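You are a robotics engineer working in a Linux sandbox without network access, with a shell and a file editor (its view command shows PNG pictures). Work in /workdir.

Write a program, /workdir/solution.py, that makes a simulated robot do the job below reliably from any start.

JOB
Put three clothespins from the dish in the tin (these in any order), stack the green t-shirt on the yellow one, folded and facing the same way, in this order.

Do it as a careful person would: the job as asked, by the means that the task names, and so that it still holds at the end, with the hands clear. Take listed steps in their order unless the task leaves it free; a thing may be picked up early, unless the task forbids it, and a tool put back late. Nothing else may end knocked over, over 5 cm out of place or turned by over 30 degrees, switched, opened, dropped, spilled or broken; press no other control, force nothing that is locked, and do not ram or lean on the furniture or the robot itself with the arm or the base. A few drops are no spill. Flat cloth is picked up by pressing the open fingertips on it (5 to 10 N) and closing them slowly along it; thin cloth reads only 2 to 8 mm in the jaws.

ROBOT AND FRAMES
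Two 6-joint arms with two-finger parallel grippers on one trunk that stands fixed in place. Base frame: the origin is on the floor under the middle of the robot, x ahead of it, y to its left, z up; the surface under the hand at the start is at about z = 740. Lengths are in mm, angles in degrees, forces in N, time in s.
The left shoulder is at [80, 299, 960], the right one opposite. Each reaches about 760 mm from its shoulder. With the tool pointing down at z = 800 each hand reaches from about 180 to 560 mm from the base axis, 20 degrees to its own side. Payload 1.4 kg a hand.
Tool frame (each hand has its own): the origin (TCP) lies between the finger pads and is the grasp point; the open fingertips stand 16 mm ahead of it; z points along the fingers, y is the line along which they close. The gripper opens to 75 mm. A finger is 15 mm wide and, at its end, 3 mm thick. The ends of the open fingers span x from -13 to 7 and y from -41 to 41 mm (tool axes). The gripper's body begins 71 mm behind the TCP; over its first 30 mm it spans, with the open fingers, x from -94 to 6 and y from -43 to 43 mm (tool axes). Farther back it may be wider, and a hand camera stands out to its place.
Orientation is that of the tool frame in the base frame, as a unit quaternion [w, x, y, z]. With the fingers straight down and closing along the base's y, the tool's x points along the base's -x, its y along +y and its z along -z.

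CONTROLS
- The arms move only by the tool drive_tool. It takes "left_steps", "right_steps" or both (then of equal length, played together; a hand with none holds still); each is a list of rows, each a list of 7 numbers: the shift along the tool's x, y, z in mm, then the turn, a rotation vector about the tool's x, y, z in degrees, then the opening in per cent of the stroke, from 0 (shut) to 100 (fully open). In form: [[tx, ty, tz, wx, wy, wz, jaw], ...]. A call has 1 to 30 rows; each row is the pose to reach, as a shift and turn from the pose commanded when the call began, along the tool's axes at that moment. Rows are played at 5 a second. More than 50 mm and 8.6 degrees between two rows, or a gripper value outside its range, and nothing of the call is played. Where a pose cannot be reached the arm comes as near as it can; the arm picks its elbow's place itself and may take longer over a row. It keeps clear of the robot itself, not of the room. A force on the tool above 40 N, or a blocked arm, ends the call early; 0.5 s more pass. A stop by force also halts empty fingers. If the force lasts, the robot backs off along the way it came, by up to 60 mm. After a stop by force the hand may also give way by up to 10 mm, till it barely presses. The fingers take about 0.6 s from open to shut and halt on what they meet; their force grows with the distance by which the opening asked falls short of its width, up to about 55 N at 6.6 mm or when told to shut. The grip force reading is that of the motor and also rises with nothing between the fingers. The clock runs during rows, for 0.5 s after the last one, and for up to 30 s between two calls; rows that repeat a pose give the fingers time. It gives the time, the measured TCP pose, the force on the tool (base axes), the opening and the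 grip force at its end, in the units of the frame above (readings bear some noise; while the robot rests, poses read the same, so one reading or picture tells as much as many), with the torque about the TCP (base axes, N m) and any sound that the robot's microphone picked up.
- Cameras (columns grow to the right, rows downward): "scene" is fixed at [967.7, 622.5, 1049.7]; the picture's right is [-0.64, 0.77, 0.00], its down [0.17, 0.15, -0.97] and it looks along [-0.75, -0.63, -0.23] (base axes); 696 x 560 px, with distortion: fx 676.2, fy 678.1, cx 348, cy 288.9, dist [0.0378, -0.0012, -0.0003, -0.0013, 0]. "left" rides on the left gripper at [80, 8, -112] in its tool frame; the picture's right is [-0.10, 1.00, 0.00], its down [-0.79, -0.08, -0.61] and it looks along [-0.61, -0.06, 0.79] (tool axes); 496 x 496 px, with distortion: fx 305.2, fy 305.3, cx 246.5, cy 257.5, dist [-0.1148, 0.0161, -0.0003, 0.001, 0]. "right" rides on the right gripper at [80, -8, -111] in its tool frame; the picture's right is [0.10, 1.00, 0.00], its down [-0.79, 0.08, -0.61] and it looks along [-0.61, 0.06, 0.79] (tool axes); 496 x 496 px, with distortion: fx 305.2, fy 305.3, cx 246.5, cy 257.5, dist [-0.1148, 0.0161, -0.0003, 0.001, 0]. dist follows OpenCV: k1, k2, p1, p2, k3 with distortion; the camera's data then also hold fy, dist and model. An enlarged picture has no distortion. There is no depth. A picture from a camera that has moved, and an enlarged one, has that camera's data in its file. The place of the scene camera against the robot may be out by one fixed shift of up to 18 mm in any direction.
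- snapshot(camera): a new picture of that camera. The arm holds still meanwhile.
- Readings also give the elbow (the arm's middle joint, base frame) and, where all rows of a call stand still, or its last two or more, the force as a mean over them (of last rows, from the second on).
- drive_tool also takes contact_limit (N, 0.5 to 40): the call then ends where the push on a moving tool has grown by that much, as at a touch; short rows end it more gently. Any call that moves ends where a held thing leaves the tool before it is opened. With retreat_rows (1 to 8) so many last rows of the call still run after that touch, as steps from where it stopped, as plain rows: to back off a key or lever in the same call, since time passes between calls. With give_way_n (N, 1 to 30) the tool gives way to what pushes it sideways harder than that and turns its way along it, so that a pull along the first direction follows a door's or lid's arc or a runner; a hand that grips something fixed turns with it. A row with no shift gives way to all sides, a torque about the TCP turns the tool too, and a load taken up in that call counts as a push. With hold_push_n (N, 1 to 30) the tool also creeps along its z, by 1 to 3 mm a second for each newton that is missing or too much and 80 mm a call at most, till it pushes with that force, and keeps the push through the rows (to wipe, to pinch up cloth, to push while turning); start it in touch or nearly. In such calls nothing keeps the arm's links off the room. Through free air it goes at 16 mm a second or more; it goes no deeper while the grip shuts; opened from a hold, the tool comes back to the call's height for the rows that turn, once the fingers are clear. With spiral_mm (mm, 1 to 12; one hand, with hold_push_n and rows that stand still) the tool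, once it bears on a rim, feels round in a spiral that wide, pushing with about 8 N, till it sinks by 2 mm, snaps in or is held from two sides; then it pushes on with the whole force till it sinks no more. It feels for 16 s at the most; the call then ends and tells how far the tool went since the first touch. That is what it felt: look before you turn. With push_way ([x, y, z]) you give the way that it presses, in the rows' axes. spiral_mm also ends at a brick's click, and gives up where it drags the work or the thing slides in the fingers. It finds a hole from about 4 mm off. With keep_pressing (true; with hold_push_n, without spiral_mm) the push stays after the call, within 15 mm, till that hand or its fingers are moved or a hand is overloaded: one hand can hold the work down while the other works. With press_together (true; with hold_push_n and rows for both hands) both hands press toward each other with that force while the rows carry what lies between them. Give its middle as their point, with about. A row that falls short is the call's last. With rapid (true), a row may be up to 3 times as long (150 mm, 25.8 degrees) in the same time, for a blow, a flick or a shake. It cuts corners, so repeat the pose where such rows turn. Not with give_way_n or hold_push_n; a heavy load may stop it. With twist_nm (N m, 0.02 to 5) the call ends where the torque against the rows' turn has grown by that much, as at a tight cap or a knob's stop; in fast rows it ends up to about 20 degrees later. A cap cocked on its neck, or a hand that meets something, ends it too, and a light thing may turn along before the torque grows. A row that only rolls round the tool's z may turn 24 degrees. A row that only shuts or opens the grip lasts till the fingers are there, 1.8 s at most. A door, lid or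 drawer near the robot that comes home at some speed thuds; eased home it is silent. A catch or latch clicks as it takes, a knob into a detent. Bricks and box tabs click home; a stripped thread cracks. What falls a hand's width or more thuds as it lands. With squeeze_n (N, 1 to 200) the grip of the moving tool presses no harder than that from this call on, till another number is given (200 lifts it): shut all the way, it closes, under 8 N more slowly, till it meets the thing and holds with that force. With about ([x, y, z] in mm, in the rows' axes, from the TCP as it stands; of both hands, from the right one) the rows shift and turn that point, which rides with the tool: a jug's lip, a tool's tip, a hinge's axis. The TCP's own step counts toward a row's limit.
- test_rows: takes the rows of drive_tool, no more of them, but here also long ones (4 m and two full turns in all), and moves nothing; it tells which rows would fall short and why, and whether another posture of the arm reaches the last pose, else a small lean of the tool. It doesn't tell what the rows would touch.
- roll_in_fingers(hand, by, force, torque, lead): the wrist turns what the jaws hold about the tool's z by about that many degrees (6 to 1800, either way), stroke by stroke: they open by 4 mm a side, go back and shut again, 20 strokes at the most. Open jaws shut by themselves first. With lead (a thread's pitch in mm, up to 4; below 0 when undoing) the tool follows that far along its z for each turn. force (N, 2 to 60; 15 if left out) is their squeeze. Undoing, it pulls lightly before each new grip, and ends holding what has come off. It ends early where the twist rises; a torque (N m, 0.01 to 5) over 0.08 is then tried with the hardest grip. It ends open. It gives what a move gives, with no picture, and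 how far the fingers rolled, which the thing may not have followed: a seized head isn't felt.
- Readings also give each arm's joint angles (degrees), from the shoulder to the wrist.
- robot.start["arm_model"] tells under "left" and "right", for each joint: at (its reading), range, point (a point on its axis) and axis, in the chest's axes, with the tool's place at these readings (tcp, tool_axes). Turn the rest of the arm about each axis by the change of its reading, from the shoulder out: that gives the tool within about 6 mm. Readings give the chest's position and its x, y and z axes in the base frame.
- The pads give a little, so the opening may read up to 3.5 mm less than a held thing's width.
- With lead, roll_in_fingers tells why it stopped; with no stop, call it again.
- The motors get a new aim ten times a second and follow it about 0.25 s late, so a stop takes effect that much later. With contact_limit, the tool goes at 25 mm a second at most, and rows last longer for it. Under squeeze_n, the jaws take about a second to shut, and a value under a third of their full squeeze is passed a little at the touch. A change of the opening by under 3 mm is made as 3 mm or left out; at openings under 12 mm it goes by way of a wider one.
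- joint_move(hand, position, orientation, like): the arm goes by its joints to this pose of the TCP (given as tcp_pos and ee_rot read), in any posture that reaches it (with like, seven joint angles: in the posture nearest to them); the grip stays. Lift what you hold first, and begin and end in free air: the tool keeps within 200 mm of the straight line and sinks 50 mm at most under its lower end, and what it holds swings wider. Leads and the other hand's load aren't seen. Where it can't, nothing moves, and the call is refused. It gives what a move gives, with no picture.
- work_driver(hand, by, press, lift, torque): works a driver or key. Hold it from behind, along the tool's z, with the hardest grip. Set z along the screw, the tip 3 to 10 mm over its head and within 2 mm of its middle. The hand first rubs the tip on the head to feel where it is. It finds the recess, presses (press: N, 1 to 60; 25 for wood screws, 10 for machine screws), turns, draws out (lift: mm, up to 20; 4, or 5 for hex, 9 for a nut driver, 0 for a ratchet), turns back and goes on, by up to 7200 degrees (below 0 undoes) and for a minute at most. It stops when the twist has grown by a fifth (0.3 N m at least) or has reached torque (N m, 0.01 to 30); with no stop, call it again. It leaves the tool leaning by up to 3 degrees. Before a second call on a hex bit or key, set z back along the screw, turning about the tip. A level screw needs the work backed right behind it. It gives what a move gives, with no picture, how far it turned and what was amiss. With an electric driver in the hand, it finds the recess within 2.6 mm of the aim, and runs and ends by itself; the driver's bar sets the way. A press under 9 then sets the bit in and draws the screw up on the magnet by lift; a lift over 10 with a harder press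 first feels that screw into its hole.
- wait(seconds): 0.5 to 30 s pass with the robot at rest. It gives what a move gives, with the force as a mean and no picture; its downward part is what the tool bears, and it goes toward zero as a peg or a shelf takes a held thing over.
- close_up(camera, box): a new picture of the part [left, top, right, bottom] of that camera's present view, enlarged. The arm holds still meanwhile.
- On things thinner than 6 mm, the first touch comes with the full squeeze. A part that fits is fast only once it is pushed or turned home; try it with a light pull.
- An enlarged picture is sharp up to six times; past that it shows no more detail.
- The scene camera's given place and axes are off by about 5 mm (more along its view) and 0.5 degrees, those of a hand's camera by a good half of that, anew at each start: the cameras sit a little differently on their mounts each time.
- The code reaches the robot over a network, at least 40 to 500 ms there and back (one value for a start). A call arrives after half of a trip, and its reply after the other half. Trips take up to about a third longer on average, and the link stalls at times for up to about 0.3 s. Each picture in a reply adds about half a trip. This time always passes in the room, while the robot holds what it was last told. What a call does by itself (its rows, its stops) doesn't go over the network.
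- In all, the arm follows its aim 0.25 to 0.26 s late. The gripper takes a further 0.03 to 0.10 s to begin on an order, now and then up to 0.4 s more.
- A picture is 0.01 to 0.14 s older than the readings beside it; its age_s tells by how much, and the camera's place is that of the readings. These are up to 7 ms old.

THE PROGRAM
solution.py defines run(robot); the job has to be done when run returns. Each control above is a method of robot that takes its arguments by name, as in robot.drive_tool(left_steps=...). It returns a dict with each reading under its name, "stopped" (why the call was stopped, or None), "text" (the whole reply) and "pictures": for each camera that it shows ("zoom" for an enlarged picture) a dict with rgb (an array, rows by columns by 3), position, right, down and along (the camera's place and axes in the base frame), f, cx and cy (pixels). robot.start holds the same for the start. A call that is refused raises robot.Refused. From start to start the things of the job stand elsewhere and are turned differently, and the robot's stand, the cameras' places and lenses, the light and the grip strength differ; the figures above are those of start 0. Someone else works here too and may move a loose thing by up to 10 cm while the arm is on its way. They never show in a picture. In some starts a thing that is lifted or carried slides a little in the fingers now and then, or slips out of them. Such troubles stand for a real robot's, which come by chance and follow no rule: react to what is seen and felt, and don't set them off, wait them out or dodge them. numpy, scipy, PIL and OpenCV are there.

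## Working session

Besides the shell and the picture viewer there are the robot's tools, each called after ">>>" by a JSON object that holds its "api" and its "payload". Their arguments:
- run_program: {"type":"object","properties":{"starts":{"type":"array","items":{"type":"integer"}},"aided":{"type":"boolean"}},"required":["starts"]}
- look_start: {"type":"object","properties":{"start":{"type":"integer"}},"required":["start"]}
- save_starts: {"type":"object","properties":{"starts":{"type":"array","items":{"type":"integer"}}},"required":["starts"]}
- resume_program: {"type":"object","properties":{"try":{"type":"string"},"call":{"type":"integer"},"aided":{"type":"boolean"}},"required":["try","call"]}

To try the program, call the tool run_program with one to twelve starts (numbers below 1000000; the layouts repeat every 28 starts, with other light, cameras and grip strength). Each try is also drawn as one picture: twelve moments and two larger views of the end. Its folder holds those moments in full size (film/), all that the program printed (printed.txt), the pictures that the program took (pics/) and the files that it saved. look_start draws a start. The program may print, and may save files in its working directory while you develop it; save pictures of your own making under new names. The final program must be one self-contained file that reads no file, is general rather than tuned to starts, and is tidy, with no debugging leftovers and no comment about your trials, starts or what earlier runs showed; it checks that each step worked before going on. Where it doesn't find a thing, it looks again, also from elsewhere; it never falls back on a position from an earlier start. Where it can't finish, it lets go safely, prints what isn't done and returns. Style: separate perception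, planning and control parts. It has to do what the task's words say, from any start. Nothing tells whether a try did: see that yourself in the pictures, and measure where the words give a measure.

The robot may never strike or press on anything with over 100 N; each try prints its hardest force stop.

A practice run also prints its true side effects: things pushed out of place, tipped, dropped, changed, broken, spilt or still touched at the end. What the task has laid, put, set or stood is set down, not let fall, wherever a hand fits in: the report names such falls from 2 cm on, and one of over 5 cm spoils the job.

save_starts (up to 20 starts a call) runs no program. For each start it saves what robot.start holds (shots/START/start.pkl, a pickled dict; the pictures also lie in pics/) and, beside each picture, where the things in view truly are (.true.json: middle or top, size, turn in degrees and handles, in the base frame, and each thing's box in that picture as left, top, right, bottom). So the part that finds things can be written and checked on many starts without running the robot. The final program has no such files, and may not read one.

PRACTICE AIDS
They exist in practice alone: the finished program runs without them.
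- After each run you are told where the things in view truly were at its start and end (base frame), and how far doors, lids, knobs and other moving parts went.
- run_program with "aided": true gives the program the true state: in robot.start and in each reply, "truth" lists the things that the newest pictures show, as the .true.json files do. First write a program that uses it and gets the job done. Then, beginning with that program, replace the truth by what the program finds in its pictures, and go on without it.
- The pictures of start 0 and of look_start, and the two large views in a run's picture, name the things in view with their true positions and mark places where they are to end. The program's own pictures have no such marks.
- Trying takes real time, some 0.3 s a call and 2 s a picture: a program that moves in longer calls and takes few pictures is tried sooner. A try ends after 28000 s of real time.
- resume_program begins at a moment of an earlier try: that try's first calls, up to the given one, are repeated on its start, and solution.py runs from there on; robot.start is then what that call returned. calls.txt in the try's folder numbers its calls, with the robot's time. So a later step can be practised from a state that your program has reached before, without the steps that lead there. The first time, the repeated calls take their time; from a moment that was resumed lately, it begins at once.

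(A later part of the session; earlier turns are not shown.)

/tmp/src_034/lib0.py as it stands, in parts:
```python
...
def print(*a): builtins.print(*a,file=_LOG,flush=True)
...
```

View /workdir/v/r115.png

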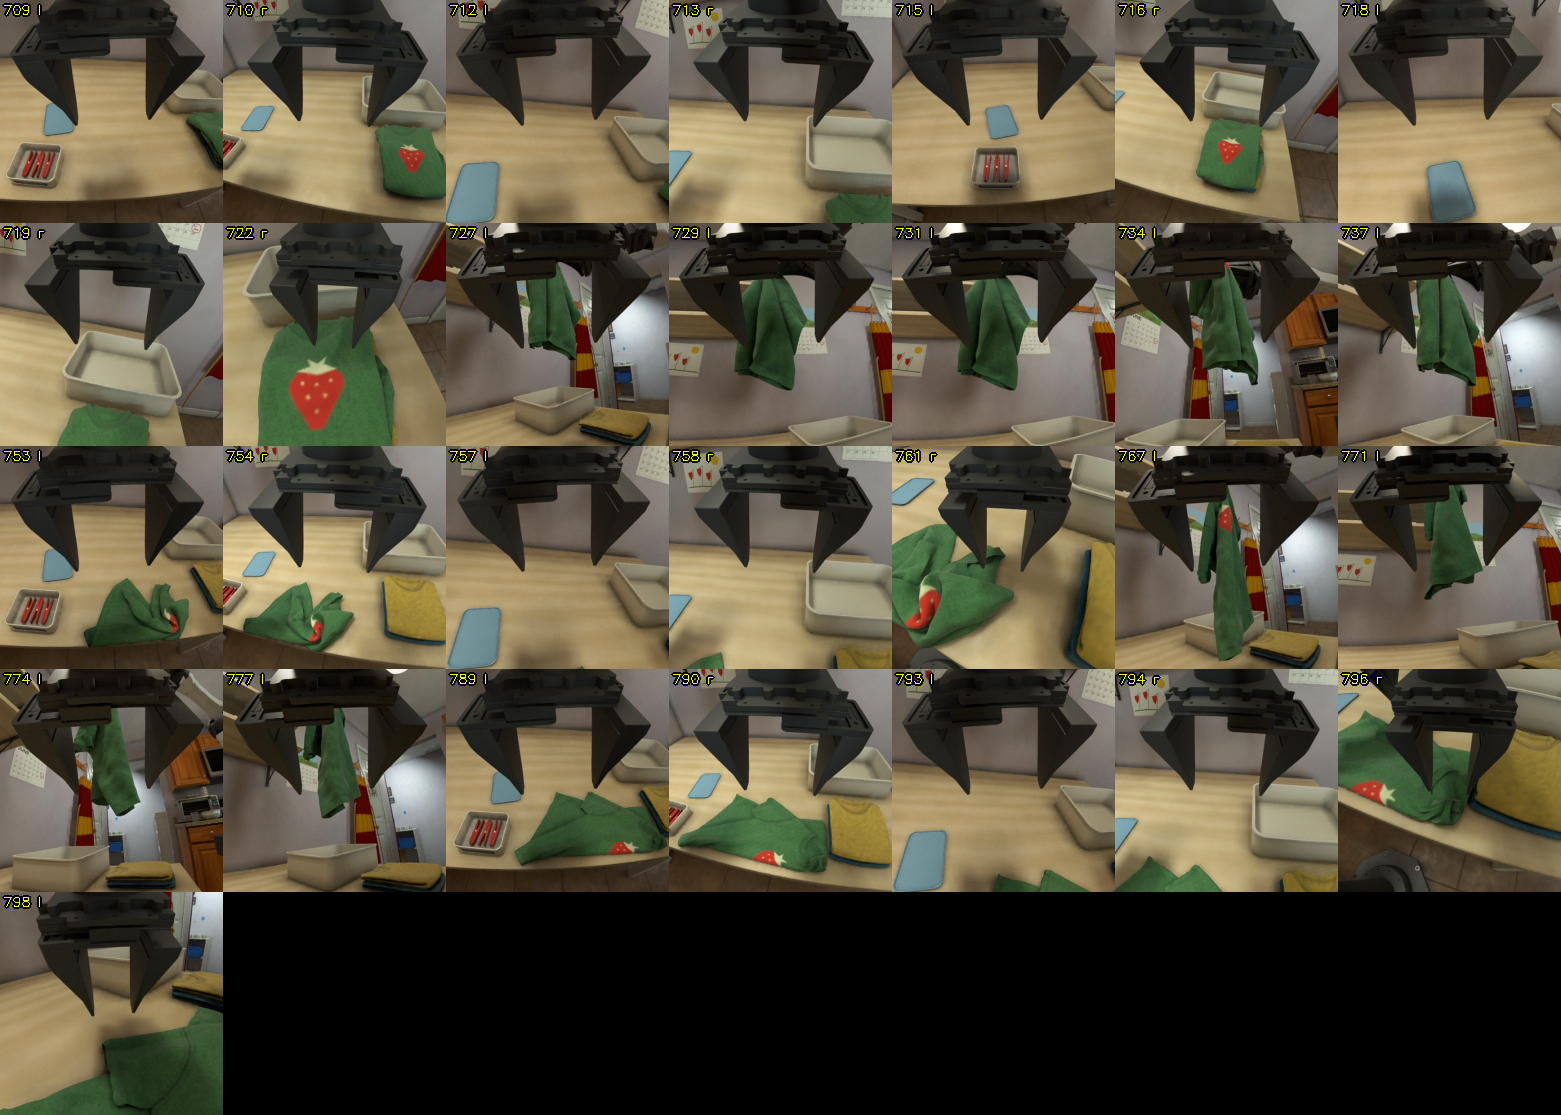

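```bash
cd /workdir; cmp solution.py runs/034_start93/solution.py && echo "identical to the tested file"; grep -nE "open\(|pickle|imwrite|imread|truth|np\.load|np\.save|start ?[0-9]|debug|TODO" solution.py; python3 -c "import solution; print(callable(solution.run))"; wc -l solution.py
```

```text
identical to the tested file
True
2040 solution.py
```

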